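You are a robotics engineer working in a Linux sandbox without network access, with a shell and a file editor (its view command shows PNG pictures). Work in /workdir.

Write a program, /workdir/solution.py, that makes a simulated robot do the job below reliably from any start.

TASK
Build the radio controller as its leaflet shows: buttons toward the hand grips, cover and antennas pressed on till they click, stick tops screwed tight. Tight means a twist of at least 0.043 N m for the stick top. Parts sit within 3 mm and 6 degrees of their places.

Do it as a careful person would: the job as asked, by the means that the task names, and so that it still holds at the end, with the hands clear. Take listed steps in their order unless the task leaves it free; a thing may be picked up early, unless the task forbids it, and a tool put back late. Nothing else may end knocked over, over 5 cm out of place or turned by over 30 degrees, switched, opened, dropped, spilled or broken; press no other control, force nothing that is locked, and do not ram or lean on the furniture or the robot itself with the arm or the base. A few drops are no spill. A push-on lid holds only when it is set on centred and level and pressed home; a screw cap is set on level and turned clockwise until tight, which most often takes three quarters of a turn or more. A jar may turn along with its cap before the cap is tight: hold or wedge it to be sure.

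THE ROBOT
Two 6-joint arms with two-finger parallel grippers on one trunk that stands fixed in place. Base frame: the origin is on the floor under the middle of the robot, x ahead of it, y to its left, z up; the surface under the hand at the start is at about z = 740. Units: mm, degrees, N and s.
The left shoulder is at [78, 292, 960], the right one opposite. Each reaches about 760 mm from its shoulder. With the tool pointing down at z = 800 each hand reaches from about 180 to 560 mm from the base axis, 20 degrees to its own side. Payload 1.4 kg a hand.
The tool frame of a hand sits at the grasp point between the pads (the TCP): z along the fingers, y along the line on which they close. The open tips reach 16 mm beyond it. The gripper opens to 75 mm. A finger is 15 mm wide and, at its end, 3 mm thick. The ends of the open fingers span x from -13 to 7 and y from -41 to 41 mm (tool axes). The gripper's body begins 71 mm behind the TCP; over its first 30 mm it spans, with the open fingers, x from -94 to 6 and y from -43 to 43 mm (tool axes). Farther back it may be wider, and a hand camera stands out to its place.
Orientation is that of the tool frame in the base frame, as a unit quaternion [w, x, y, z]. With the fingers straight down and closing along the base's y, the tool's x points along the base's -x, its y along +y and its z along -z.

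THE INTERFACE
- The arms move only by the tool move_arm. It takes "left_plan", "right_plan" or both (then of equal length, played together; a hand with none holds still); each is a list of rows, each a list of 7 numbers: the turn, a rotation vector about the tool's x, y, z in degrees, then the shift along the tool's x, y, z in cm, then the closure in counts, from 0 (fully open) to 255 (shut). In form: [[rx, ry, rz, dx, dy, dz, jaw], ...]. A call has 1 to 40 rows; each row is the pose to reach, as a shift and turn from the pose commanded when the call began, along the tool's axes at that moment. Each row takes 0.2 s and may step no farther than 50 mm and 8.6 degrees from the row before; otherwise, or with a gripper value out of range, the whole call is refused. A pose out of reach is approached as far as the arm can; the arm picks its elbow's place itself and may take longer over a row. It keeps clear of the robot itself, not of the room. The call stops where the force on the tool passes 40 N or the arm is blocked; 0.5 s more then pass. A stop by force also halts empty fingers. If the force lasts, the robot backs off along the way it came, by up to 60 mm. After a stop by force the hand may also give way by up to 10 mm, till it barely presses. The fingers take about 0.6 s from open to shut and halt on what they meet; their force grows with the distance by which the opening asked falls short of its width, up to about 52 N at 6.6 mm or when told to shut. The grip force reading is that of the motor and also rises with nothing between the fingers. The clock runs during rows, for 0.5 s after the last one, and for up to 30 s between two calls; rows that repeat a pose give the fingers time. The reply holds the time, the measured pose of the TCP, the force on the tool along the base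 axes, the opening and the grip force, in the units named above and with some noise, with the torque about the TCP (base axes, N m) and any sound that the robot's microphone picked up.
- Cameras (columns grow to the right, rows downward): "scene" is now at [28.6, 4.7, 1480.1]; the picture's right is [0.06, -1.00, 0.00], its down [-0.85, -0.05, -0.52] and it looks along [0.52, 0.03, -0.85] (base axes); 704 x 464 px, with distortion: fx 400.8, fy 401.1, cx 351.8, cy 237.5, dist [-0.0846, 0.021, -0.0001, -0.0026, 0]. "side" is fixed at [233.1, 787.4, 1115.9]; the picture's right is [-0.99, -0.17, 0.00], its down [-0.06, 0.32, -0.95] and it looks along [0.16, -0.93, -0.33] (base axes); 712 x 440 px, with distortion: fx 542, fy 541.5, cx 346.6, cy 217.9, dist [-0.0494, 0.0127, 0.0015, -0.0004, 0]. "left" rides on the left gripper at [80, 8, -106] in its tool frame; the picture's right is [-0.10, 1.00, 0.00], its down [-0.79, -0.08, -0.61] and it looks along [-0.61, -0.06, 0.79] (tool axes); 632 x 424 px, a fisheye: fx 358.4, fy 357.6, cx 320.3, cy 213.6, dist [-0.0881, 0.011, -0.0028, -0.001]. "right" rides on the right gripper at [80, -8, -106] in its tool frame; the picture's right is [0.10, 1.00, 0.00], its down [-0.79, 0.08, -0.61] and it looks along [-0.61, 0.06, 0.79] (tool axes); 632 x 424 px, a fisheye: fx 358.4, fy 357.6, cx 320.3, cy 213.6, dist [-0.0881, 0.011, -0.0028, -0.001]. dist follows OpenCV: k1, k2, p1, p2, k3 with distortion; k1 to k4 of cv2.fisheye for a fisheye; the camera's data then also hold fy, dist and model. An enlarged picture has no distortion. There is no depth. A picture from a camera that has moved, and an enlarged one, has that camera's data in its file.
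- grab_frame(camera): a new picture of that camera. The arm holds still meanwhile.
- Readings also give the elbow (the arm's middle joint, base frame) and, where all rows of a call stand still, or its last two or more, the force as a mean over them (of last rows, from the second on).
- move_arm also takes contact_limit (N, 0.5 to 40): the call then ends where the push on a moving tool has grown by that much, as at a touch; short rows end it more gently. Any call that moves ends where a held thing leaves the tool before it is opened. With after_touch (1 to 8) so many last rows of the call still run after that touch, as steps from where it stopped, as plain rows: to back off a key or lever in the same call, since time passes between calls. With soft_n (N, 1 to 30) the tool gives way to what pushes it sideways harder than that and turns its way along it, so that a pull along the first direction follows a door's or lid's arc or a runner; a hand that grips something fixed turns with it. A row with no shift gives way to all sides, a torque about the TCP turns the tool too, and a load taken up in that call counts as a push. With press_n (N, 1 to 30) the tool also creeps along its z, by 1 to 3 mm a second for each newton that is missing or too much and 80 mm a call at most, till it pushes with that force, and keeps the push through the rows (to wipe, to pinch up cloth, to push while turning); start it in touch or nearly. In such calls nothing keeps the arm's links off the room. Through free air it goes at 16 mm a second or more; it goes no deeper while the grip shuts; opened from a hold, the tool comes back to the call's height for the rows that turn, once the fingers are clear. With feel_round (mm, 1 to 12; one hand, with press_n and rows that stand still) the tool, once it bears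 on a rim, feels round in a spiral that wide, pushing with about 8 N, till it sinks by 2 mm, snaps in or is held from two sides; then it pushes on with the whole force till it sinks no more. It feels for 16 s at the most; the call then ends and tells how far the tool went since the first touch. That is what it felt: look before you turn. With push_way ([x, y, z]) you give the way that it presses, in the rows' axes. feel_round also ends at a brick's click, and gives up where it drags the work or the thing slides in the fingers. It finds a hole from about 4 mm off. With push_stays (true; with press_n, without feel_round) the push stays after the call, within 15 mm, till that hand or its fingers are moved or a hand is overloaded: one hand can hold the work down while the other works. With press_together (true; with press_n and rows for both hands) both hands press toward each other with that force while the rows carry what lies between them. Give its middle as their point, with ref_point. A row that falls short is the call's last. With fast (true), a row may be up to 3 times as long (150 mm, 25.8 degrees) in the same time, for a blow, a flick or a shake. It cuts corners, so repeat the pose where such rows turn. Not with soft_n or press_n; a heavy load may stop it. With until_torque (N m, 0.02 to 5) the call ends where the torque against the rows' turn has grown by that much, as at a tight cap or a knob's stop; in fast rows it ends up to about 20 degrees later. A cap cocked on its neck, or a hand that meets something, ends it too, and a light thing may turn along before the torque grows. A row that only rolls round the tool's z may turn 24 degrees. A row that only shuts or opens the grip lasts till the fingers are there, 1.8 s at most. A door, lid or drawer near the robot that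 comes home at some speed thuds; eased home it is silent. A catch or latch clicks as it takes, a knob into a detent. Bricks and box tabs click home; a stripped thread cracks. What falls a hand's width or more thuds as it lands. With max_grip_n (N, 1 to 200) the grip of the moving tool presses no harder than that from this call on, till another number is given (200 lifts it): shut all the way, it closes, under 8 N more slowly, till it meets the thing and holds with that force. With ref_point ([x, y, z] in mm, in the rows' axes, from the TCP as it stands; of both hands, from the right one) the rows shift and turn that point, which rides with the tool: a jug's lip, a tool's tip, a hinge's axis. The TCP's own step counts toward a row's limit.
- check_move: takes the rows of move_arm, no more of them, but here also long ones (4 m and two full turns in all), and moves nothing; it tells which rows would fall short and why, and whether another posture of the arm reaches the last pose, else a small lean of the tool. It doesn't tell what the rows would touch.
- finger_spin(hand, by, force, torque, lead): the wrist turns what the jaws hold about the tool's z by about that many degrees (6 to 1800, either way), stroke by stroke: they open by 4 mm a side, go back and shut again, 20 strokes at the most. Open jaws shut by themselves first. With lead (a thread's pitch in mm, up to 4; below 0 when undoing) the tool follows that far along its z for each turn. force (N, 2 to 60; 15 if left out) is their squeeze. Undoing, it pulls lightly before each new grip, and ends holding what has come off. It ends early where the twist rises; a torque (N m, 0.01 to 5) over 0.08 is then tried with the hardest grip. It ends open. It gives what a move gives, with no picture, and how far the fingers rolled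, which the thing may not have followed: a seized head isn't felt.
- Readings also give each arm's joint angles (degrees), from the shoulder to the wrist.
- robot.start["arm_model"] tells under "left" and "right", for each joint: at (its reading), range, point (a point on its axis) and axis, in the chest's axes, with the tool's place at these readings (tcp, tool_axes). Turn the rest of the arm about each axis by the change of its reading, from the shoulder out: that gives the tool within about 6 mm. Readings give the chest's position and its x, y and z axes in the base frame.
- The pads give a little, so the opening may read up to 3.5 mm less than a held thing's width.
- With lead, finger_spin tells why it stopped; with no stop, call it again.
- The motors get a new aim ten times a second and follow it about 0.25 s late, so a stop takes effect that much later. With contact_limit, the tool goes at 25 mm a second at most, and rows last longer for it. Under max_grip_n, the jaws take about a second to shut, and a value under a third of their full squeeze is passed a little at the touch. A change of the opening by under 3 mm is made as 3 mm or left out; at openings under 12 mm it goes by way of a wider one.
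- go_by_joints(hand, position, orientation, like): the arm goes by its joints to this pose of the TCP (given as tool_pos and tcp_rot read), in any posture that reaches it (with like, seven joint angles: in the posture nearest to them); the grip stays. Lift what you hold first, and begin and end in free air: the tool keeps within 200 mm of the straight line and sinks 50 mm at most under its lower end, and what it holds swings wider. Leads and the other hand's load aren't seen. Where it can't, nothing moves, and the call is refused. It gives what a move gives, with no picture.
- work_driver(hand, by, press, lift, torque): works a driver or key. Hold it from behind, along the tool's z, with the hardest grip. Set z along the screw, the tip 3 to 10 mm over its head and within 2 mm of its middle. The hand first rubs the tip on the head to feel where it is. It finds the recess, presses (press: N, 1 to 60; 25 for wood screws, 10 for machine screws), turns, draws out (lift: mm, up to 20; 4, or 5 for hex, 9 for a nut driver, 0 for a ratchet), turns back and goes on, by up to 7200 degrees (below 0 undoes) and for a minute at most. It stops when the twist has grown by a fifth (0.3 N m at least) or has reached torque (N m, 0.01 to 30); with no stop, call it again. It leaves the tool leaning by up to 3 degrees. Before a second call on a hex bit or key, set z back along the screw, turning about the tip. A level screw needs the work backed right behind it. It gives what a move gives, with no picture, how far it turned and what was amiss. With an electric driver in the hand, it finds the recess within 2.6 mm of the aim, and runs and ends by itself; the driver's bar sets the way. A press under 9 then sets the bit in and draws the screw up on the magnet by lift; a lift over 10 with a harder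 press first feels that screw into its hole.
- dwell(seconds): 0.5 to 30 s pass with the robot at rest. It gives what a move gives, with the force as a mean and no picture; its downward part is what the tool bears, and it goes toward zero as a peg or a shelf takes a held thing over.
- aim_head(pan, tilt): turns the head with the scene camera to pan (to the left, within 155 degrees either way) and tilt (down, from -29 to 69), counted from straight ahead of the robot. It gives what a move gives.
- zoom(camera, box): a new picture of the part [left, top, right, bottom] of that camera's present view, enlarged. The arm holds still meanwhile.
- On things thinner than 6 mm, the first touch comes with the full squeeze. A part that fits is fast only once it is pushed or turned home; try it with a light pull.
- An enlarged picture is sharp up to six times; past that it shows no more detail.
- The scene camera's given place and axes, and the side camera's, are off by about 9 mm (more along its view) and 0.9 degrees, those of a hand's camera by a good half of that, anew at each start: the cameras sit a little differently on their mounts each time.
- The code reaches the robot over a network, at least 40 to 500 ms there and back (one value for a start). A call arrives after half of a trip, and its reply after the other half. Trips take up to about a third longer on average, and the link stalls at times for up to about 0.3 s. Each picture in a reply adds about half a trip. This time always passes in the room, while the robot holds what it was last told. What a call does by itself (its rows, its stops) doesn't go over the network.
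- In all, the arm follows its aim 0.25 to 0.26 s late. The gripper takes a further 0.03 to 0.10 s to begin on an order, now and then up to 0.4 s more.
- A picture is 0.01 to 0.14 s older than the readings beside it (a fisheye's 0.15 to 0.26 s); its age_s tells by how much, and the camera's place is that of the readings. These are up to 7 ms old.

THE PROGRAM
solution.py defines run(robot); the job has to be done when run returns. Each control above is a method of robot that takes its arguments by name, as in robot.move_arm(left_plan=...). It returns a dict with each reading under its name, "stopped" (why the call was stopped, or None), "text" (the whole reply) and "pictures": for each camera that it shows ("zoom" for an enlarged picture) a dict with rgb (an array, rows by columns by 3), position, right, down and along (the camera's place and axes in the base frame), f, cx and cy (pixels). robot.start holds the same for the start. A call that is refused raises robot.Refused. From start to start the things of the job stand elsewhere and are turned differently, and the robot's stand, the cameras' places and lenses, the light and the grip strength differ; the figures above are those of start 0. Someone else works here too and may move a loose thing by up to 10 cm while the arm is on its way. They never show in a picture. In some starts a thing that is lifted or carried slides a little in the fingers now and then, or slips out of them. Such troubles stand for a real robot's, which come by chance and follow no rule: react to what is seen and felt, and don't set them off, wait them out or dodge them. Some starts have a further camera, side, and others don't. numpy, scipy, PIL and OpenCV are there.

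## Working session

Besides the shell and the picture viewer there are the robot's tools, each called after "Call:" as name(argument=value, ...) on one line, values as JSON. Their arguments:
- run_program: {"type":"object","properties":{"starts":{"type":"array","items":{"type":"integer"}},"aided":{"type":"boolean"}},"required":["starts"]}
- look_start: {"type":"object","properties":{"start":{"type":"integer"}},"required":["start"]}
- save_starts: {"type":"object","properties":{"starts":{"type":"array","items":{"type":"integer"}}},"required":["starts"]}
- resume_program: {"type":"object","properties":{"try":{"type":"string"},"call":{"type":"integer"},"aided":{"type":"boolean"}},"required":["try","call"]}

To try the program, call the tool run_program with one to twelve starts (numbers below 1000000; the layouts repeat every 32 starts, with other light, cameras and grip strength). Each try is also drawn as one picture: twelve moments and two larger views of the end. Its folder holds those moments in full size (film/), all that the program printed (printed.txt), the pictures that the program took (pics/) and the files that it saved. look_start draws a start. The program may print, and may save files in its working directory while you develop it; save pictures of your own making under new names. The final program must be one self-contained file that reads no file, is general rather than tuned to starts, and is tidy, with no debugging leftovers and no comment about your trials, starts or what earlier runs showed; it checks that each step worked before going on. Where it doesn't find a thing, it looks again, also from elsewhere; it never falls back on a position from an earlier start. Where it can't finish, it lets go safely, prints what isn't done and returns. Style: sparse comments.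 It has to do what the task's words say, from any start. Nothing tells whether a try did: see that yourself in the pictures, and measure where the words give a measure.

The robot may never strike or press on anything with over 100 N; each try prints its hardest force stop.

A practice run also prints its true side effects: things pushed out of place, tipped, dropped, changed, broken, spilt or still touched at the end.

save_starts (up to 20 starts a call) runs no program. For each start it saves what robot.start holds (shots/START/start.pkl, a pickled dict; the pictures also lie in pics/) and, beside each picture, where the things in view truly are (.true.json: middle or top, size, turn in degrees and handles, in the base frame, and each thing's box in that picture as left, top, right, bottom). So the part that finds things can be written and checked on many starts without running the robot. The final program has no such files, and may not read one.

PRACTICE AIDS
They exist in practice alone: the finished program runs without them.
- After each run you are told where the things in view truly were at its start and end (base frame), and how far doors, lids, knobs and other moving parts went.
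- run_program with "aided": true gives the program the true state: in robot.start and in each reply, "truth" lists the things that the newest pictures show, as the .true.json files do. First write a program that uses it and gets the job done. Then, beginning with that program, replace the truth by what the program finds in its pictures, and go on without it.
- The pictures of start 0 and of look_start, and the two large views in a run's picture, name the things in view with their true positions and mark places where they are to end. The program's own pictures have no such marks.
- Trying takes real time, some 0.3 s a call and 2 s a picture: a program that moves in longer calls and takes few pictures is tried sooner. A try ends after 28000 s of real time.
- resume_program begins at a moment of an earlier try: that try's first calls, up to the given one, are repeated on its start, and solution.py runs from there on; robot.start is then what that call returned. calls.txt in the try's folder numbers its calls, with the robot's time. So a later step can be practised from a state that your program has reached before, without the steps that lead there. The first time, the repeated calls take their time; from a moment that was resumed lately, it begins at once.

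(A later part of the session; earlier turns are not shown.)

```bash
cd /workdir/dev; cat src/h_space.py src/i_motion.py; cat mock.py fakeworld.py src/x_log.py src/x_run.py mk.sh ed.py
```

```text
# -------------------------------------------------------------- free space

# Points of the gripper, each with the distance that the controller keeps between it and the robot's base plate.
GUARD = np.array([(x, y, z, 36) for x in (-89, -42, 5) for y in (-62, -31, 0, 31, 62) for z in (-69, -55)]
                 + [(-6, s * (36 - z / 4.6), z, 48) for s in (-1, 1) for z in (13, -9, -31, -53)] + [(90, 0, -120, 54)])


def other(hand):
    return HANDS[hand == 'left']


def lookout(hand, inward, radius, tilt=0, z=1000):
    azimuth = inward if hand == 'right' else -inward
    return tool_down(np.r_[(BASE[hand] + radius * turn((0, 0, azimuth))[:, 0])[:2], z], azimuth, tilt)


def lookout_over(hand, point):
    way = (point - BASE[hand])[:2]
    return lookout(hand, bearing(way) * (1 if hand == 'right' else -1), np.clip(norm(way) - 80, 260, 450), 0, 900)


def berth(world, hand):
    """Where an idle hand waits: as far to its own side as is known to be free."""
    space, skin = Space(world, hand), gripper_skin(hand, 45)
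    poses = [lookout(hand, inward, 220, 0, 970) for inward in range(-15, 31, 5)]
    return next((T for T in poses if space.wall_room(space.swept(T, skin)) > 12), poses[-1])


class Space:
    """What one hand has to keep clear of, with the other hand where it is or at the pose `idle`."""

    def __init__(self, world, hand, without=(), idle=None):
        self.hand, self.arm = hand, world.arms[hand]
        self.things = [(t.shape, t.pose(), 0 if t.built or t is world.shell else 2.5) for t in world.things
                       if t.placed and t not in without and not isinstance(t.parent, Arm)]
        links = chain(other(hand), solve_arm(other(hand), world.arms[other(hand)].pose() if idle is None else idle)[0])
        self.tall = [(world.leaflet.shape, world.leaflet.pose(), 14)] * world.leaflet.placed
        known = [world.mat_spots(), world.open_air] + [b[:2] + circle(150, 50, 0, 12) for b in BASE.values()]
        known += [T[:2, 3] + circle(45, n=12) for _, T, _ in self.things + self.tall]
        known += [t.middle()[:2] + circle(30, n=12) for t in without]
        self.tall += [(gripper_shape(75, 18), links[-1], 30), (LINKS[2], links[2], 25), (LINKS[3], links[3], 30)]
        self.walls = ConvexHull(np.vstack(known)).equations

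    def swept(self, T, skin):
        """Points of the hand and the wrist for a tool pose."""
        return np.vstack([apply(T, skin), apply(chain(self.hand, solve_arm(self.hand, T)[0])[3], WRIST_SKIN)])

    def wall_room(self, pts):
        return 12 - (pts[:, :2] @ self.walls[:, :2].T + self.walls[:, 2]).max()

    def room(self, pts, bodies):
        least = min(2 * (pts[:, 2].min() - TABLE), self.wall_room(pts), 30)
        for shape, T, margin in bodies:
            near = pts[norm(pts[:, :2] - apply(T, shape.middle)[:2]) < shape.radius + margin + max(least, 0)]
            if len(near):
                least = min(least, shape.distance(apply(inv(T), near)).min() - margin)
        return least

    def passes_over(self, pts, height):
        pts = pts[pts[:, 2] < TABLE + 110 + height] - height * UP
        return not len(pts) or pts[:, 2].min() > TABLE and all(
            shape.box_distance(apply(inv(T), pts)).min() > 8 for shape, T, _ in self.things)

    def strain(self, T):
        """0 for a pose in easy reach, up to about 1 at the arm's limits, infinite beyond."""
        a, spare = self.arm.joints_for(T)
        slack, room = min((a - JOINT_LOW).min(), (JOINT_HIGH - a).min()), 30
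        if spare < Arm.SPARE or slack < 0:
            return np.inf
        if T[0, 3] < 345:
            pts = apply(chain(self.hand, a)[-1], GUARD[:, :3])
            plate = np.hypot(np.maximum(pts[:, 0] - 130, 0), np.maximum(np.abs(pts[:, 2] - 826) - 24, 0))
            room = min((plate - GUARD[:, 3]).min(), norm((pts[-1] - BASE[self.hand])[:2]) - 86)
        return np.inf if room < 2 else ramp(spare, 30, 3) ** 2 + ramp(slack, 8, 0) ** 2 + ramp(room, 12, 2) ** 2

    def eased(self, T):
        """The pose itself, or a near one that is within reach and clear of the base plate."""
        T = self.arm.within_reach(T)
        shifts = (0, 5, 10, 16, 24, 34) if T[0, 3] < 300 else ()
        return next((P for dx in shifts if self.strain(P := frame((dx, 0, 0)) @ T) < np.inf), T)

    def polar(self, T):
        a, wrist = solve_arm(self.hand, T)[0], apply(T, -WRIST_TO_TCP) - BASE[self.hand]
        return np.array([a[0], norm(wrist[:2]), T[2, 3], a[1:4].sum(), a[4], a[5]])

    def from_polar(self, u):
        R = turn((0, 0, u[0])) @ turn((0, u[3], 0)) @ turn((u[4], 0, 0)) @ turn((0, 0, u[5])) @ FLIP
        wrist = BASE[self.hand] + u[1] * turn((0, 0, u[0]))[:, 0]
        return self.eased(frame(np.r_[(wrist + R @ WRIST_TO_TCP)[:2], u[2]], R))

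    def route(self, goal, skin):
        """Tool poses that lead up, across and down to the goal, as low as is safe; None if there is no way."""
        first, last = self.polar(self.arm.pose()), self.polar(goal)
        count = 3 + int(np.abs((last - first) / (2.2, 18, 40, 5, 5, 7)).max())
        share, steps = np.linspace(0, 1, count), np.arange(count)
        ends = [self.room(self.swept(T, skin), self.tall) for T in (self.arm.pose(), goal)]
        if ends[1] < -12:
            return None
        for (lift, give, gain), height in grid(((16, 1, 4), (9, 8, 0)), np.arange(min(first[2], last[2]), 1090, 15)):
            needs = np.minimum(np.minimum(ends[0] + gain * steps, ends[1] + gain * steps[::-1]), 3) - give
            for bulge in (0, -70, 60, -150):
                us = first + share[:, None] * (last - first)
                us[:, 1] += bulge * np.sqrt(4 * share * (1 - share))
                us[:, 2] = np.maximum(us[:, 2], height)
                path = []
                for u, need in zip(us, needs):
                    path.append(self.from_polar(u))
                    pts = self.swept(path[-1], skin)
                    if self.strain(path[-1]) == np.inf or self.room(pts, self.tall) < need or not self.passes_over(pts, lift):
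                        break
                else:
                    return path + [goal]
                if len(path) in (1, count):
                    break
        return None


# ------------------------------------------------------------------ motion

# How far a joint's aim has to lead it before it moves, in degrees.
BAND = np.array([0.14, 0.35, 0.31, 0.24, 0.19, 0.19])
# N m for each degree between a joint and its aim.
STIFFNESS = np.array([1.3, 1.25, 1.25, 0.27, 0.27, 0.27])


class Trouble(Exception):
    """Something went wrong that another try may mend."""


class Stuck(Exception):
    """The job can't be finished."""


class Motion:
    """Moves the tools to true poses, keeping track of what the joints were last told."""

    def __init__(self, robot, world):
        self.robot, self.world = robot, world
        self.aim = {hand: arm.joints for hand, arm in world.arms.items()}
        self.jaw = {hand: 0 for hand in HANDS}
        self.clicks = 0

    def play(self, hand, aims, gap=None, free=True, **options):
        arm, back = self.world.arms[hand], inv(chain(hand, self.aim[hand])[-1])
        if gap is not None:
            self.jaw[hand] = int(np.clip(round(255 * (1 - gap / 75)), 0, 255))
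        steps = [back @ chain(hand, a)[-1] for a in aims]
        rows = [[*map(float, turn_of(D)), *map(float, D[:3, 3] / 10), self.jaw[hand]] for D in steps]
        try:
            before, reply = arm.joints, self.robot.move_arm(**{hand + '_plan': rows}, **options)
        except self.robot.Refused as refusal:
            raise Trouble(f'a move of the {hand} arm was refused: {refusal}')
        arm.read(reply)
        self.world.shake(arm, (0.95 if free else 0.5) * np.exp(-np.abs(arm.joints - before).sum() / 40))
        self.clicks += 'snap' in reply['text'] or 'click' in reply['text']
        self.aim[hand] = aims[-1]
        if reply['stopped'] or 'out of reach' in reply['text']:
            self.aim[hand] = arm.joints
            raise Trouble(f"{hand} arm: {str(reply['stopped'] or 'out of reach').split(';')[0]}")
        if free:
            # In free air, what the joints miss beyond their friction is the load's weight or an error of the aim.
            miss = arm.joints - functools.reduce(lambda a, aim: np.clip(a, aim - BAND, aim + BAND), aims, before)
            if np.abs(miss).max() > 4.5 or 'leant on' in reply['text']:
                raise Trouble(f'the {hand} arm is held back by something')
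            self.aim[hand] = aims[-1] + 0.2 * miss / max(1, np.abs(miss).max())
        return reply

    def settle(self, hand):
        """Wait till the arm has stopped swinging."""
        arm = self.world.arms[hand]
        for _ in range(5):
            before = arm.joints
            self.play(hand, [self.aim[hand]])
            if np.abs(arm.joints - before).max() < 0.45:
                break

    def relax(self, hand):
        self.play(hand, np.linspace(self.aim[hand], self.world.arms[hand].joints, 6)[1:], free=False)

    def leads(self, hand, joints):
        """Aims that make the joints follow a path in spite of their friction."""
        last, side, aims = self.world.arms[hand].joints, 0, []
        for a in joints:
            side, last = np.clip(side + (a - last) / 0.07, -1, 1), a
            aims.append(a + side * BAND)
        return aims

    def steps(self, hand, poses, pace):
        """Joint angles for rows through the poses, eased at both ends, at up to `pace` mm a row."""
        arm = self.world.arms[hand]
        poses = [arm.pose()] + [arm.within_reach(T) for T in poses]
        lengths = [max(d / pace, angle / 7.5, 1e-6) for d, angle in map(gap_between, poses, poses[1:])]
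        marks = np.r_[0, np.cumsum(lengths)]
        n = int(np.ceil(marks[-1] + (1.7 if marks[-1] * pace > 15 else 0)))
        speed = np.minimum(np.minimum(np.arange(n) + 1.3, n - np.arange(n) - 0.2) / 2.6, 1)
        at = np.interp(np.cumsum(speed) / speed.sum() * marks[-1], marks, np.arange(len(poses)))
        return [arm.joints_for(blend(poses[k], poses[k + 1], s - k))[0]
                for s, k in zip(at, np.minimum(at.astype(int), len(poses) - 2))]

    def follow(self, hand, poses, pace=12.0, gap=None, free=True):
        aims = self.leads(hand, self.steps(hand, poses, pace))
        for k in range(0, len(aims), 40):
            self.play(hand, aims[k:k + 40], gap, free)

    def travel(self, hand, goal, gap=None):
        arm, held = self.world.arms[hand], self.world.held(hand)
        skin = gripper_skin(hand, max(arm.gap, gap or 0))[::2]
        if held:
            skin = np.vstack([skin, apply(held.T, held.shape.skin())])
        space = Space(self.world, hand)
        path = space.route(space.eased(goal), skin)
        if path is None:
            raise Trouble(f'the {hand} arm has no clear way')
        self.follow(hand, path, 25 if held else 34, gap)
        self.settle(hand)

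    def rise(self, hand, height):
        space = Space(self.world, hand)
        self.follow(hand, [space.eased(raised(space.arm.pose(), h)) for h in np.linspace(0, height, 5)[1:]], 9)

    def grip(self, hand, gap, force=200):
        return self.play(hand, [self.aim[hand]] * (2 if force == 200 else 5), gap, free=False, max_grip_n=force)

    def twist(self, hand, point):
        """Torque in N m that the tool feels about the vertical through a point."""
        reply = self.play(hand, [self.aim[hand]] * 8, free=False)
        lever = (self.world.arms[hand].pose()[:3, 3] - point) / 1000
        return reply[hand + '_moment'][2] + np.cross(lever, reply[hand + '_force'])[2]

    def press(self, hand, point, force, rows=4):
        """Bear straight down at a point, by aiming each joint as far beyond its place as that force takes."""
        arm = self.world.arms[hand]
        T = arm.pose()
        lever = (carry(inv(T) @ frame(point)) @ arm.levers(arm.links))[2]
        lead = -np.degrees(lever) / 1000 * force / STIFFNESS
        aim = arm.joints + lead + np.clip(lead, -BAND, BAND) * 0.7
        return self.play(hand, np.linspace(self.aim[hand], aim, rows + 1)[1:], free=False)
# kinematic dry run of the whole job with perfect sight: mock.py layouts...
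exec(open('lib.py').read()); exec(open('fakeworld.py').read())
VERB=os.environ.get('V'); OUT=[]
def say(*a):
    if VERB: print(*a)
    if a[0]=='PLAN take': OUT.append(f"{a[1][:3]}:{a[2][0]}{a[3]}{'~' if a[5] else ''}{'' if a[6] else '>'}")
    if a[0]=='TROUBLE': OUT.append(f'[{a[1]}]')
class Mock:
    class Refused(Exception): pass
    def __init__(s,st):
        s.start=st; s.r={k:v for k,v in st.items() if k!='pictures'}; s.t=0; s.n=0
        s.T={h:chain(h,joints_from_reading(h,st[h+'_joint angles']))[-1] for h in HANDS}
    def move_arm(s,**k):
        h='left' if 'left_plan' in k else 'right'; rows=k[h+'_plan']; T0=last=s.T[h]; assert 1<=len(rows)<=40; q=joints_from_reading(h,s.r[h+'_joint angles'])
        for row in rows:
            T=T0@frame(np.array(row[3:6])*10,turn(row[:3])); d,a=gap_between(last,T); last=T
            if d>50 or a>8.6: raise s.Refused(f'step {d:.1f} {a:.1f}')
            aim=solve_arm(h,T)[0]; q=np.clip(q,aim-BAND,aim+BAND)
        s.T[h]=T; s.t+=0.2*len(rows)+0.8; s.n+=1
        gap=75*(1-row[6]/255) if row[6]<255 else s.job.hold.grasp.width-1
        s.r.update({h+'_joint angles':joints_to_reading(h,q),h+'_tool_pos':chain(h,q)[-1][:3,3],h+'_finger_gap':gap,h+'_force':np.zeros(3),h+'_moment':np.array([0,0,.1]),'stopped':None,'text':''})
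        return s.r
def press(s,hand,point,force,rows=4): s.clicks+=force>20
Motion.press=press; Eyes.zoom=lambda *a:True; Eyes.track=lambda *a:True; Eyes.shows=lambda *a:1; Eyes.scan=lambda *a:None; Eyes.calibrate=lambda *a:None
def make(s):
    global World
    W=World; w=fake_world(s); r=Mock(start(s%32)); World=lambda st:w
    r.job=Job(r); World=W; return r,r.job,w
def go(r,j):
    import io
    OUT.clear(); t0=time.time()
    with contextlib.redirect_stdout(sys.stdout if VERB else io.StringIO()):
        try: j.survey(); j.assemble()
        except Stuck as e: OUT.append(f'STUCK {e}')
        j.retire()
    o=[x for k,x in enumerate(OUT) if x not in OUT[max(k-2,0):k] or x[0]!='[']
    return ' '.join(o)+f' | {r.t:.0f}s sim {time.time()-t0:.0f}s cpu'
if __name__=='__main__':
    for s in map(int,sys.argv[1:]):
        r,j,w=make(s); print(s,go(r,j),flush=True)
KIND={'SH':'shell','R':'red','B':'blue','Y':'battery','O':'module','t':'top','C':'cover','a':'antenna','P':'strip','L':'leaflet'}
def true_poses(s):
    out=[]; seen=[]
    for q in [s%32]+[x for x in (32,33,34,35,39,40,52,59,61,64,1000,1001,5002) if x%32==s%32]:
        for t in truth(q):
            if t['name'] not in ab: continue
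            k=KIND[ab[t['name']]]
            if any(k==k2 and norm(np.subtract(c,t['centre']))<5 for k2,c in seen): continue
            seen.append((k,t['centre']))
            out.append((k,flat(*t['centre'][:2],t['yaw'])@frame({'shell':(0,3,0),'leaflet':(0,-95,0),'antenna':(0,0,8)}.get(k,(0,0,0)))))
    return out
def fake_world(s):
    w=World(start(s%32))
    for k,T in true_poses(s): w.stand([t for t in w.all(k)+[w.leaflet] if not t.found][0],T,1,1)
    nut=[t for q in [s%32]+[x for x in (39,40,52,59,61) if x%32==s%32] for t in truth(q) if t['name']=='brass thumb nut']
    nut=nut or [dict(yaw=-45,centre=[250,460,746])]
    yaw=nut[0]['yaw']; R=turn((0,0,yaw)); n=min(nut,key=lambda t:np.dot(t['centre'],R[:,1]))
    w.table=frame(np.r_[n['centre'][:2],TABLE],R); P=apply(inv(w.table),TABLE_SPOTS)
    w.mat=(P[:,0]>105)&(P[:,0]<765)&(P[:,1]>-325)&(P[:,1]<400)
    return w


import pickle, time, traceback, sys
np.set_printoptions(precision=2,suppress=True,linewidth=170)
_LOG=open('log.txt','w'); _CALLS=[]
def say(*a):
    print(f'[{len(_CALLS)}]',*a,file=_LOG); _LOG.flush()
def notes(r): return [t for t in r['text'].split('\n') if not t.startswith(('left_','right_','chest','t:','head')) and 'joints allow' not in t]
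def _slim(r):
    r=dict(r); r['pictures']={k:dict(p,rgb=cv2.imencode('.png',p['rgb'])[1]) for k,p in (r.get('pictures') or {}).items()}; return r
class Tap:
    def __init__(s,robot): s._r=robot; s.start=robot.start; s.Refused=robot.Refused; s._f=open('calls.pkl','wb'); pickle.dump(('start',{},_slim(robot.start)),s._f)
    def __getattr__(s,name):
        def call(**k):
            try: r=getattr(s._r,name)(**k)
            except s.Refused as e: say('REFUSED',name,e); pickle.dump((name,k,str(e)),s._f); raise
            _CALLS.append(name); pickle.dump((name,k,_slim(r)),s._f); s._f.flush()
            if name not in('zoom','grab_frame') and notes(r): say('NOTE',name,notes(r))
            return r
        return call
def _wrap(cls,name,fmt):
    f=getattr(cls,name)
    def g(self,*a,**k):
        t=time.process_time(); r=f(self,*a,**k); m=fmt(self,r,*a,**k)
        if m: say(name,m,f'{time.process_time()-t:.1f}s')
        return r
    setattr(cls,name,g)
def _fit(f): return 'none' if f is None else f'e{f.edges:.2f} c{f.colour:.2f} seen{f.seen:.2f}'
def _at(t): T=t.pose(); return f'{T[:3,3]} yaw {yaw_of(T):.1f} lean {lean_of(T):.1f}'
_wrap(Eyes,'match',lambda s,r,v,t,st,reach,*a:f'   {t.kind} n{len(st)} r{reach:.0f} {_fit(r)}' if not convincing(r,0.62) or len(a)<2 else None)
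_wrap(Eyes,'track',lambda s,r,v,t:f'{t.kind} {_fit(r)} {_at(t)}')
_wrap(Eyes,'identify',lambda s,r,v,t,*a:f'{t.kind} {r} {_at(t)}')
_wrap(Eyes,'calibrate',lambda s,r,h:f'{h} {r} {s.world.cameras[h].T[:3,3]}')
_wrap(Eyes,'scan',lambda s,r,n,*a:f'{n} missing {[t.kind for t in s.world.things if not t.found]} leaflet {s.leaflet_score:.2f}')
_wrap(Eyes,'find_fallen',lambda s,r,n,v,t:f'{n} {t.kind} {t.found} {_at(t)}')
_wrap(Eyes,'any_pose',lambda s,r,v,t,p,reach:f'{t.kind} {p} {_fit(r)}')
_wrap(Planner,'plan',lambda s,r,*a:f'{bool(r)}')
_wrap(Space,'route',lambda s,r,g,k:f'{s.hand} to {g[:3,3]} '+(f'n{len(r)} top {max(T[2,3] for T in r):.0f}' if r else 'NONE'))
_run=run
def run(robot):
    try: _run(Tap(robot))
    except Exception: say(traceback.format_exc()); print(traceback.format_exc().splitlines()[-1])
#!/bin/bash
# mk.sh [extra files]: concatenates the sources into solution.py
cd /workdir/dev; cat src/[a-w]_*.py "$@" > ../solution.py; python3 -m py_compile ../solution.py && wc -l ../solution.py; rm -rf ../__pycache__
def sub(f,a,b):
    p='/workdir/dev/src/'+f; s=open(p).read(); assert s.count(a)==1,(f,a,s.count(a)); open(p,'w').write(s.replace(a,b))
def cut(f,a,b,new):
    p='/workdir/dev/src/'+f; s=open(p).read(); i=s.index(a); k=s.index(b,i) if b else len(s); open(p,'w').write(s[:i]+new+s[k:])
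```

```bash
cd /workdir/dev; cat src/g_eyes.py
```

```text
# -------------------------------------------------------------------- eyes

# Colour of the patch that gives a thing away, its least and greatest width, and its height.
TELLS = {'cover': ('teal', 12, 40, 14), 'red': ('red', 20, 62, 16), 'blue': ('blue', 20, 62, 16),
         'battery': ('yellow', 18, 58, 12), 'module': ('orange', 14, 50, 14), 'strip': ('white', 28, 85, 6),
         'antenna': ('black', 14, 36, 45), 'top': ('grey', 7, 26, 9)}
LEAFLET_PLACES = np.array([flat(x, y, np.degrees(np.arctan2(y, x)) - 90 + yaw)[:3] for yaw in range(-42, 43, 6)
                           for x, y in grid(range(260, 780, 20), range(-600, 600, 20))], np.float32)


def distort(lens, pts):
    K = np.array([[lens['f'], 0, lens['cx']], [0, lens.get('fy', lens['f']), lens['cy']], [0, 0, 1]])
    project = cv2.fisheye.projectPoints if lens.get('model') == 'fisheye' else cv2.projectPoints
    dist = np.array(lens.get('dist', np.zeros(5)), float)
    return project(np.array(pts, float).reshape(1, -1, 3), np.zeros(3), np.zeros(3), K, dist)[0].reshape(-1, 2)


def straighten(pic):
    h, w = pic['rgb'].shape[:2]
    f, w = (0.85 * pic['f'], int(1.3 * w)) if pic.get('model') == 'fisheye' else (pic['f'], w)
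    w, h = w // 8 * 8, h // 8 * 8
    u, v = np.meshgrid(np.arange(3.5, w, 8) - w / 2, np.arange(3.5, h, 8) - h / 2)
    where = distort(pic, np.dstack([u, v, np.full_like(u, f)])).reshape(*u.shape, 2)
    where = cv2.resize(where.astype(np.float32), (w, h))
    return dict(rgb=cv2.remap(pic['rgb'], where, None, cv2.INTER_LINEAR), f=f, cx=w / 2, cy=h / 2,
                filled=cv2.remap(np.ones(pic['rgb'].shape[:2], np.uint8), where, None, cv2.INTER_NEAREST))


def white_gains(rgb):
    px = cv2.blur(rgb, (5, 5))[::3, ::3].reshape(-1, 3) + 1.0
    pale = px[(px.max(1) < 251) & (px.max(1) < 1.12 * px[:, 0]) & (px.min(1) > 0.7 * px.max(1))]
    if len(pale) < 100:
        return np.ones(3)
    white = np.median(pale[pale.min(1) >= np.percentile(pale.min(1), 94)], 0)
    return white.mean() / white


def convincing(fit, edges=0.5, seen=0.13):
    return fit is not None and fit.edges > edges + 0.12 * ramp(fit.colour, 0.5, 0) and fit.seen > seen


def merit(fit):
    return fit.score - 0.4 * ramp(fit.seen, 0.6, 0.2) if convincing(fit, 0.55, 0.25) else 0.0


class Eyes:
    def __init__(self, robot, world):
        self.robot, self.world, self.lenses = robot, world, robot.start['pictures']
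        self.gains = {name: white_gains(pic['rgb']) for name, pic in self.lenses.items()}
        self.leaflet_score = 0.7

    def view(self, name, pic):
        return View(pic, self.world.cameras[name], self.gains[name])

    def wide(self, name):
        return self.view(name, straighten(self.robot.grab_frame(camera=name)['pictures'][name]))

    def zoom(self, name, point, radius):
        """An enlarged view of a ball in the room, or None if the camera doesn't face it."""
        lens, c = self.lenses[name], apply(inv(self.world.cameras[name].pose()), point)
        if c[2] < 0.5 * norm(c):
            return None
        size = np.array(lens['rgb'].shape[1::-1])
        across = unit(np.cross(c, (0, 1, 0)))
        rim = c + circle(min(radius, 0.55 * c[2]), n=12) @ np.array([across, np.cross(unit(c), across)])
        uv = distort(lens, rim)
        middle, half = (uv.max(0) + uv.min(0)) / 2, np.maximum(np.ptp(uv, axis=0) / 2, size / 11)
        low, high = np.clip([middle - half, middle + half], 0, size)
        if (high - low < half).any():
            return None
        with contextlib.suppress(self.robot.Refused):
            return self.view(name, self.robot.zoom(camera=name, box=[int(v) for v in (*low, *high)])['pictures']['zoom'])

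    def calibrate(self, hand):
        """Learn where a hand's camera sits from the fingertips in its picture."""
        world, arm = self.world, self.world.arms[hand]
        view, shape = self.zoom(hand, arm.pose()[:3, 3], arm.gap / 2 + 28), fingertips_shape(arm.gap)
        T, S = world.expect(view.camera, arm)
        depths = (-2, -1, 0, 1, 2) if S[1, 1] > 4 else (0,)
        starts = [view.search(shape, frame((0, 0, 5 * k)) @ T, 3 * S[1, 1] ** 0.5 + 1)[1] for k in depths]
        fits = [fit for start in starts if convincing(fit := view.fit(shape, start, T, S))]
        if fits:
            world.observe(view.camera, arm, max(fits, key=lambda fit: fit.edges))
        return bool(fits)

    def occluders(self, view, thing, T):
        """What may hide a thing that has the pose T in the camera's frame."""
        back, middle = inv(view.camera.pose()), apply(T, thing.shape.middle)
        bodies = [(t.shape, T @ t.T if t.parent is thing else back @ t.pose())
                  for t in self.world.things + [self.world.leaflet] if t.found and t is not thing]
        for arm in self.world.arms.values():
            own = arm is view.camera.parent
            bodies.append((gripper_shape(round(arm.gap, 1), 0.7 if own else 5), back @ arm.pose()))
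            bodies += [] if own else [(shape, back @ link) for shape, link in zip(LINKS, arm.links)]
        out = []
        for shape, pose in bodies:
            c = apply(pose, shape.middle)
            if norm(c - middle * np.clip(c @ middle / (middle @ middle), 0, 1)) < shape.radius + thing.shape.radius:
                out.append((shape, pose))
        return out

    def ranked(self, view, thing, starts, reach):
        """The starting poses slid to where they suit the picture, with their scores, the best first."""
        found = [view.search(thing.shape, T, reach, self.occluders(view, thing, T)) for T in starts]
        return sorted(found, key=lambda pair: -pair[0])

    def match(self, view, thing, starts, reach, spread, prior=None):
        shape = thing.shape
        if reach > 3:
            found = self.ranked(view, thing, starts, reach)
            starts = [T for score, T in found[:3] if score > 0.85 * found[0][0]]
        fits = [view.fit(shape, T, T if prior is None else prior, spread, self.occluders(view, thing, T),
                         1.6 + 0.04 * shape.radius) for T in starts]
        return max(filter(None, fits), key=lambda fit: fit.score, default=None)

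    def measure(self, view, thing, extra=0.0):
        T, S = self.world.expect(view.camera, thing)
        S, shape = S + extra, thing.shape
        step = np.degrees(6 / shape.radius)
        n = int(min(2.5 * S[5, 5] ** 0.5, shape.period / 2) / step + 0.5)
        starts = [T @ flat(0, 0, step * k, 0) for k in range(-n, n + 1)]
        return self.match(view, thing, starts, 2.5 * np.trace(S[:3, :3]) ** 0.5, S, T)

    def shows(self, view, thing):
        T = self.world.relative(view.camera, thing)[0]
        return view.features(thing.shape, T, self.occluders(view, thing, T))[4]

    def track(self, view, thing):
        """Fit a thing where it is expected, or else a little off that place."""
        world = self.world
        if view is None or not thing.found:
            return None
        fit = self.measure(view, thing)
        if not convincing(fit, 0.62) or world.surprise(view.camera, thing, fit) > 30:
            held = isinstance(thing.parent, Arm)
            extra = spread_in(thing.T, (3, 0.7, 3), (1.5, 6, 1.5)) if held else spread_in(thing.T, (5, 5, 0.3), (0.3, 0.3, 5))
            other = self.measure(view, thing, extra)
            if convincing(other, 0.55, 0.35) and (fit is None or other.score > fit.score + 0.06
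                                                  or world.surprise(view.camera, thing, fit) > 30):
                fit = other
                world.loosen(thing, extra)
        if not convincing(fit) or world.surprise(view.camera, thing, fit) > 60:
            return None
        world.observe(view.camera, thing, fit)
        return fit

    def on_table(self, view, colour, least, most, height):
        C, out = view.camera.pose(), []
        for ray, angle in view.patches(colour):
            ray = C[:3, :3] @ ray
            distance = (C[2, 3] - TABLE - height) / max(-ray[2], 1e-3)
            p = C[:3, 3] + distance * ray
            if least < distance * angle ** 0.5 < most and p[0] > 100 and min(norm(p - b) for b in BASE.values()) < 900 \
                    and all(norm(p - q) > 9 for _, q in out):
                out.append((angle, p))
        return [p for _, p in sorted(out, key=lambda found: -found[0])]

    def hints(self, view, thing):
        """Places on the mat, as poses, where a view suggests that a thing may be."""
        if thing.kind == 'shell':
            red, blue, teal, orange = (self.on_table(view, colour, 12, 62, 28 if colour in ('teal', 'orange') else 12)
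                                       for colour in ('red', 'blue', 'teal', 'orange'))
            places = [flat(*(a + b)[:2] / 2, bearing(b - a)) for a in red for b in blue if 68 < norm(b - a) < 118]
            places += [flat(*a[:2], bearing(b - a) - 90) @ frame((0, -8, 0))
                       for a in teal for b in orange if 25 < norm(b - a) < 45]
        else:
            places = [flat(*p[:2]) for p in self.on_table(view, *TELLS[thing.kind])]
        if thing.kind == 'antenna' and self.world.strip.found:
            places = [self.world.strip.pose() @ frame((x, 0, STRIP_TOP)) for x in (-27, 27)] + places
        taken = [t for t in self.world.things if t.found and {t.kind, thing.kind} != {'strip', 'antenna'}]
        back, eye, out = inv(view.camera.pose()), view.camera.pose()[:3, 3], []
        for T in places:
            ring = apply(back @ T, at_height(circle(norm(thing.shape.size[:2]) / 2 + 14, n=24), 0))
            around = 1 if T[2, 3] > TABLE + 4 else view.read(view.colour('mat'), ring).mean()
            if around > 0.25 and not any(t.shape.hides(apply(inv(t.pose()), eye), apply(inv(t.pose()) @ T, [(0, 0, 4)]))
                                         or t.kind == thing.kind and norm((t.pose() - T)[:2, 3]) < 14 for t in taken):
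                out.append((-around, T))
        return [T for _, T in sorted(out, key=lambda found: found[0])[:4]]

    def identify(self, view, thing, place):
        """Test whether a thing stands about there, and if so enter it in the world."""
        world, shape, before = self.world, thing.shape, (thing.T, thing.placed)
        step = min(15.0, np.degrees(13 / shape.radius))
        yaws = (-12, -6, 0, 6, 12) if thing.kind == 'shell' else np.arange(0, max(shape.period, 1), step)
        if thing.kind == 'antenna' and not (world.strip.found and norm((world.strip.pose() - place)[:2, 3]) > 55):
            place = flat(*place[:2, 3], 0, TABLE + STRIP_TOP)
        world.stand(thing, place, 60, 60)
        T, S = world.expect(view.camera, thing)
        ranges = (-0.08, 0, 0.08) if S[3, 3] + S[4, 4] > 3 else (0,)
        starts = [frame(k * T[:3, 3]) @ T @ flat(0, 0, yaw, 0) for k in ranges for yaw in yaws]
        fit = self.match(view, thing, starts, 6 + 0.2 * shape.radius, S)
        if convincing(fit, 0.55, 0.5) and fit.score > 0.9 and fit.colour > 0.2:
            pose = view.camera.pose() @ fit.T
            world.stand(thing, flat(*pose[:2, 3], yaw_of(pose), place[2, 3]), 60, 60)
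            if world.surprise(view.camera, thing, fit) < 40:
                world.observe(view.camera, thing, fit)
                return True
        (thing.T, thing.placed), thing.found = before, False
        return False

    def any_pose(self, view, thing, point, reach):
        """The best fit of a thing near a point, on its foot or its side, level or perched on something else."""
        shape, back = thing.shape, inv(view.camera.pose())
        perched = self.world.nearest(np.r_[point[:2], TABLE + 5]) < shape.radius + reach
        step = min(15.0, np.degrees(8 / shape.radius))
        leans = grid((-16, 0, 16), (-16, 0, 16)) if perched else [(0, 0)]
        fits = []
        for rest, period in ((np.eye(4), max(shape.period, 1)), (shape.lying, 360 * (thing.kind != 'cover'))):
            height = TABLE + apply(rest, shape.middle)[2] + 12 * perched
            middle = apply(back, point) * (view.camera.pose()[2, 3] - height) / (view.camera.pose()[2, 3] - point[2])
            starts = [frame(middle, (back @ flat(0, 0, yaw) @ rest)[:3, :3]) @ frame(-shape.middle)
                      for yaw in np.arange(0, period, step)]
            for _, T in self.ranked(view, thing, starts, reach)[:3]:
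                middle = apply(T, shape.middle)
                starts = [frame(middle + depth * unit(middle), turn(back[:3, :2] @ lean) @ T[:3, :3]) @ frame(-shape.middle)
                          for lean in leans for depth in ((-16, 0, 14) if perched and middle[2] < 400 else (0,))]
                spread = spread_in(inv(back) @ T, (30, 30, 10), (15, 15, 30))
                if fit := self.match(view, thing, starts, 8, spread):
                    fits.append(self.match(view, thing, [fit.T], 0, spread) or fit)
        return max(fits, key=merit, default=None)

    def find_fallen(self, name, view, thing):
        """Seek a thing in any pose: where it was last, and at patches of its colour near there."""
        world, shape, last = self.world, thing.shape, thing.middle()
        colour, least, most, _ = TELLS[thing.kind]
        spots = [(p, 14) for p in self.on_table(view, colour, 0.7 * least, 1.3 * most, 15)
                 if 15 < norm((p - last)[:2]) < 220 and not any(t.found and norm((t.middle() - p)[:2]) < 12 for t in world.things)]
        spots.sort(key=lambda spot: norm(spot[0] - last))
        best = None
        for point, reach in [(np.r_[last[:2], min(last[2], TABLE + 25)], 30)] + spots[:3]:
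            close = self.zoom(name, point, shape.radius + reach + 4)
            fit = close and self.any_pose(close, thing, point, reach)
            if merit(fit) > max(merit(best), 1.05):
                best = fit
        if best is None:
            return
        pose = view.camera.pose() @ best.T
        rest, play = (shape.lying, LYING) if lean_of(pose) > 48 else (np.eye(4), STANDING)
        if rest is shape.lying and not shape.period:
            best = best.turned(bearing(pose[2]) - 90)
            pose = view.camera.pose() @ best.T
        spot = pose @ inv(rest)
        choices = [(flat(*spot[:2, 3], yaw_of(spot)) @ rest, play)]
        if world.nearest(apply(pose, shape.middle)) < shape.radius and -6 < shape.heights(pose).min() - TABLE < 50:
            choices.append((pose, PERCHED))
        before = thing.T, thing.placed
        for T, play in choices:
            world.stand(thing, T, 60, 60, play)
            if world.surprise(view.camera, thing, best) < 20:
                return world.observe(view.camera, thing, best)
        (thing.T, thing.placed), thing.found = before, False

    def find_leaflet(self, view):
        world, leaflet = self.world, self.world.leaflet
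        back, scores = inv(view.camera.pose()).astype(np.float32), 0
        contrast = cv2.blur(view.colour('white') - view.colour('mat'), (5, 5))
        for sign, spots in zip((1, -1), leaflet.shape.spots.values()):
            pts = np.swapaxes(LEAFLET_PLACES @ np.c_[spots[:, :3], np.ones(len(spots))].T.astype(np.float32), 1, 2)
            scores += sign * view.read(contrast, pts @ back[:3, :3].T + back[:3, 3]).mean(1)
        if scores.max() > self.leaflet_score:
            self.leaflet_score = scores.max()
            best = LEAFLET_PLACES[scores.argmax()]
            world.stand(leaflet, flat(*best[:2, 3], yaw_of(best)), 12, 3)
            self.track(view, leaflet)

    def seems_gone(self, view, thing):
        """Whether the mat shows where the thing should be."""
        T = self.world.relative(view.camera, thing)[0]
        spots = np.vstack(list(view.features(thing.shape, T, self.occluders(view, thing, T))[3].values()))
        return len(spots) > 3 and view.read(view.colour('mat'), apply(T, spots)).mean() > 0.3

    def scan(self, name, landmarks=()):
        """Look over all that a camera sees: check the things that are known and seek the others."""
        world, view = self.world, self.wide(name)
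        for thing in world.things:
            if thing.found and thing.parent is world.room and self.shows(view, thing) > 0.6 \
                    and (thing in landmarks or self.seems_gone(view, thing)):
                close = self.zoom(name, thing.middle(), 1.3 * thing.shape.radius + 14)
                if close and not self.track(close, thing) and self.seems_gone(close, thing):
                    world.lose(thing)
        for thing in world.things:
            if thing.astray and not thing.found:
                self.find_fallen(name, view, thing)
            for place in [] if thing.found else self.hints(view, thing):
                close = self.zoom(name, apply(place, thing.shape.middle), 1.15 * thing.shape.radius + 14)
                if close and self.identify(close, thing, place):
                    break
        if world.expect(view.camera, world.room)[1][3, 3] < 1 and view.camera.pose()[2, 3] > 1050:
            if landmarks:
                self.find_leaflet(view)
            mat = cv2.erode(view.colour('mat'), np.ones((5, 5), np.uint8))
            world.mat |= view.read(mat, apply(inv(view.camera.pose()), TABLE_SPOTS)) > 0.8
```

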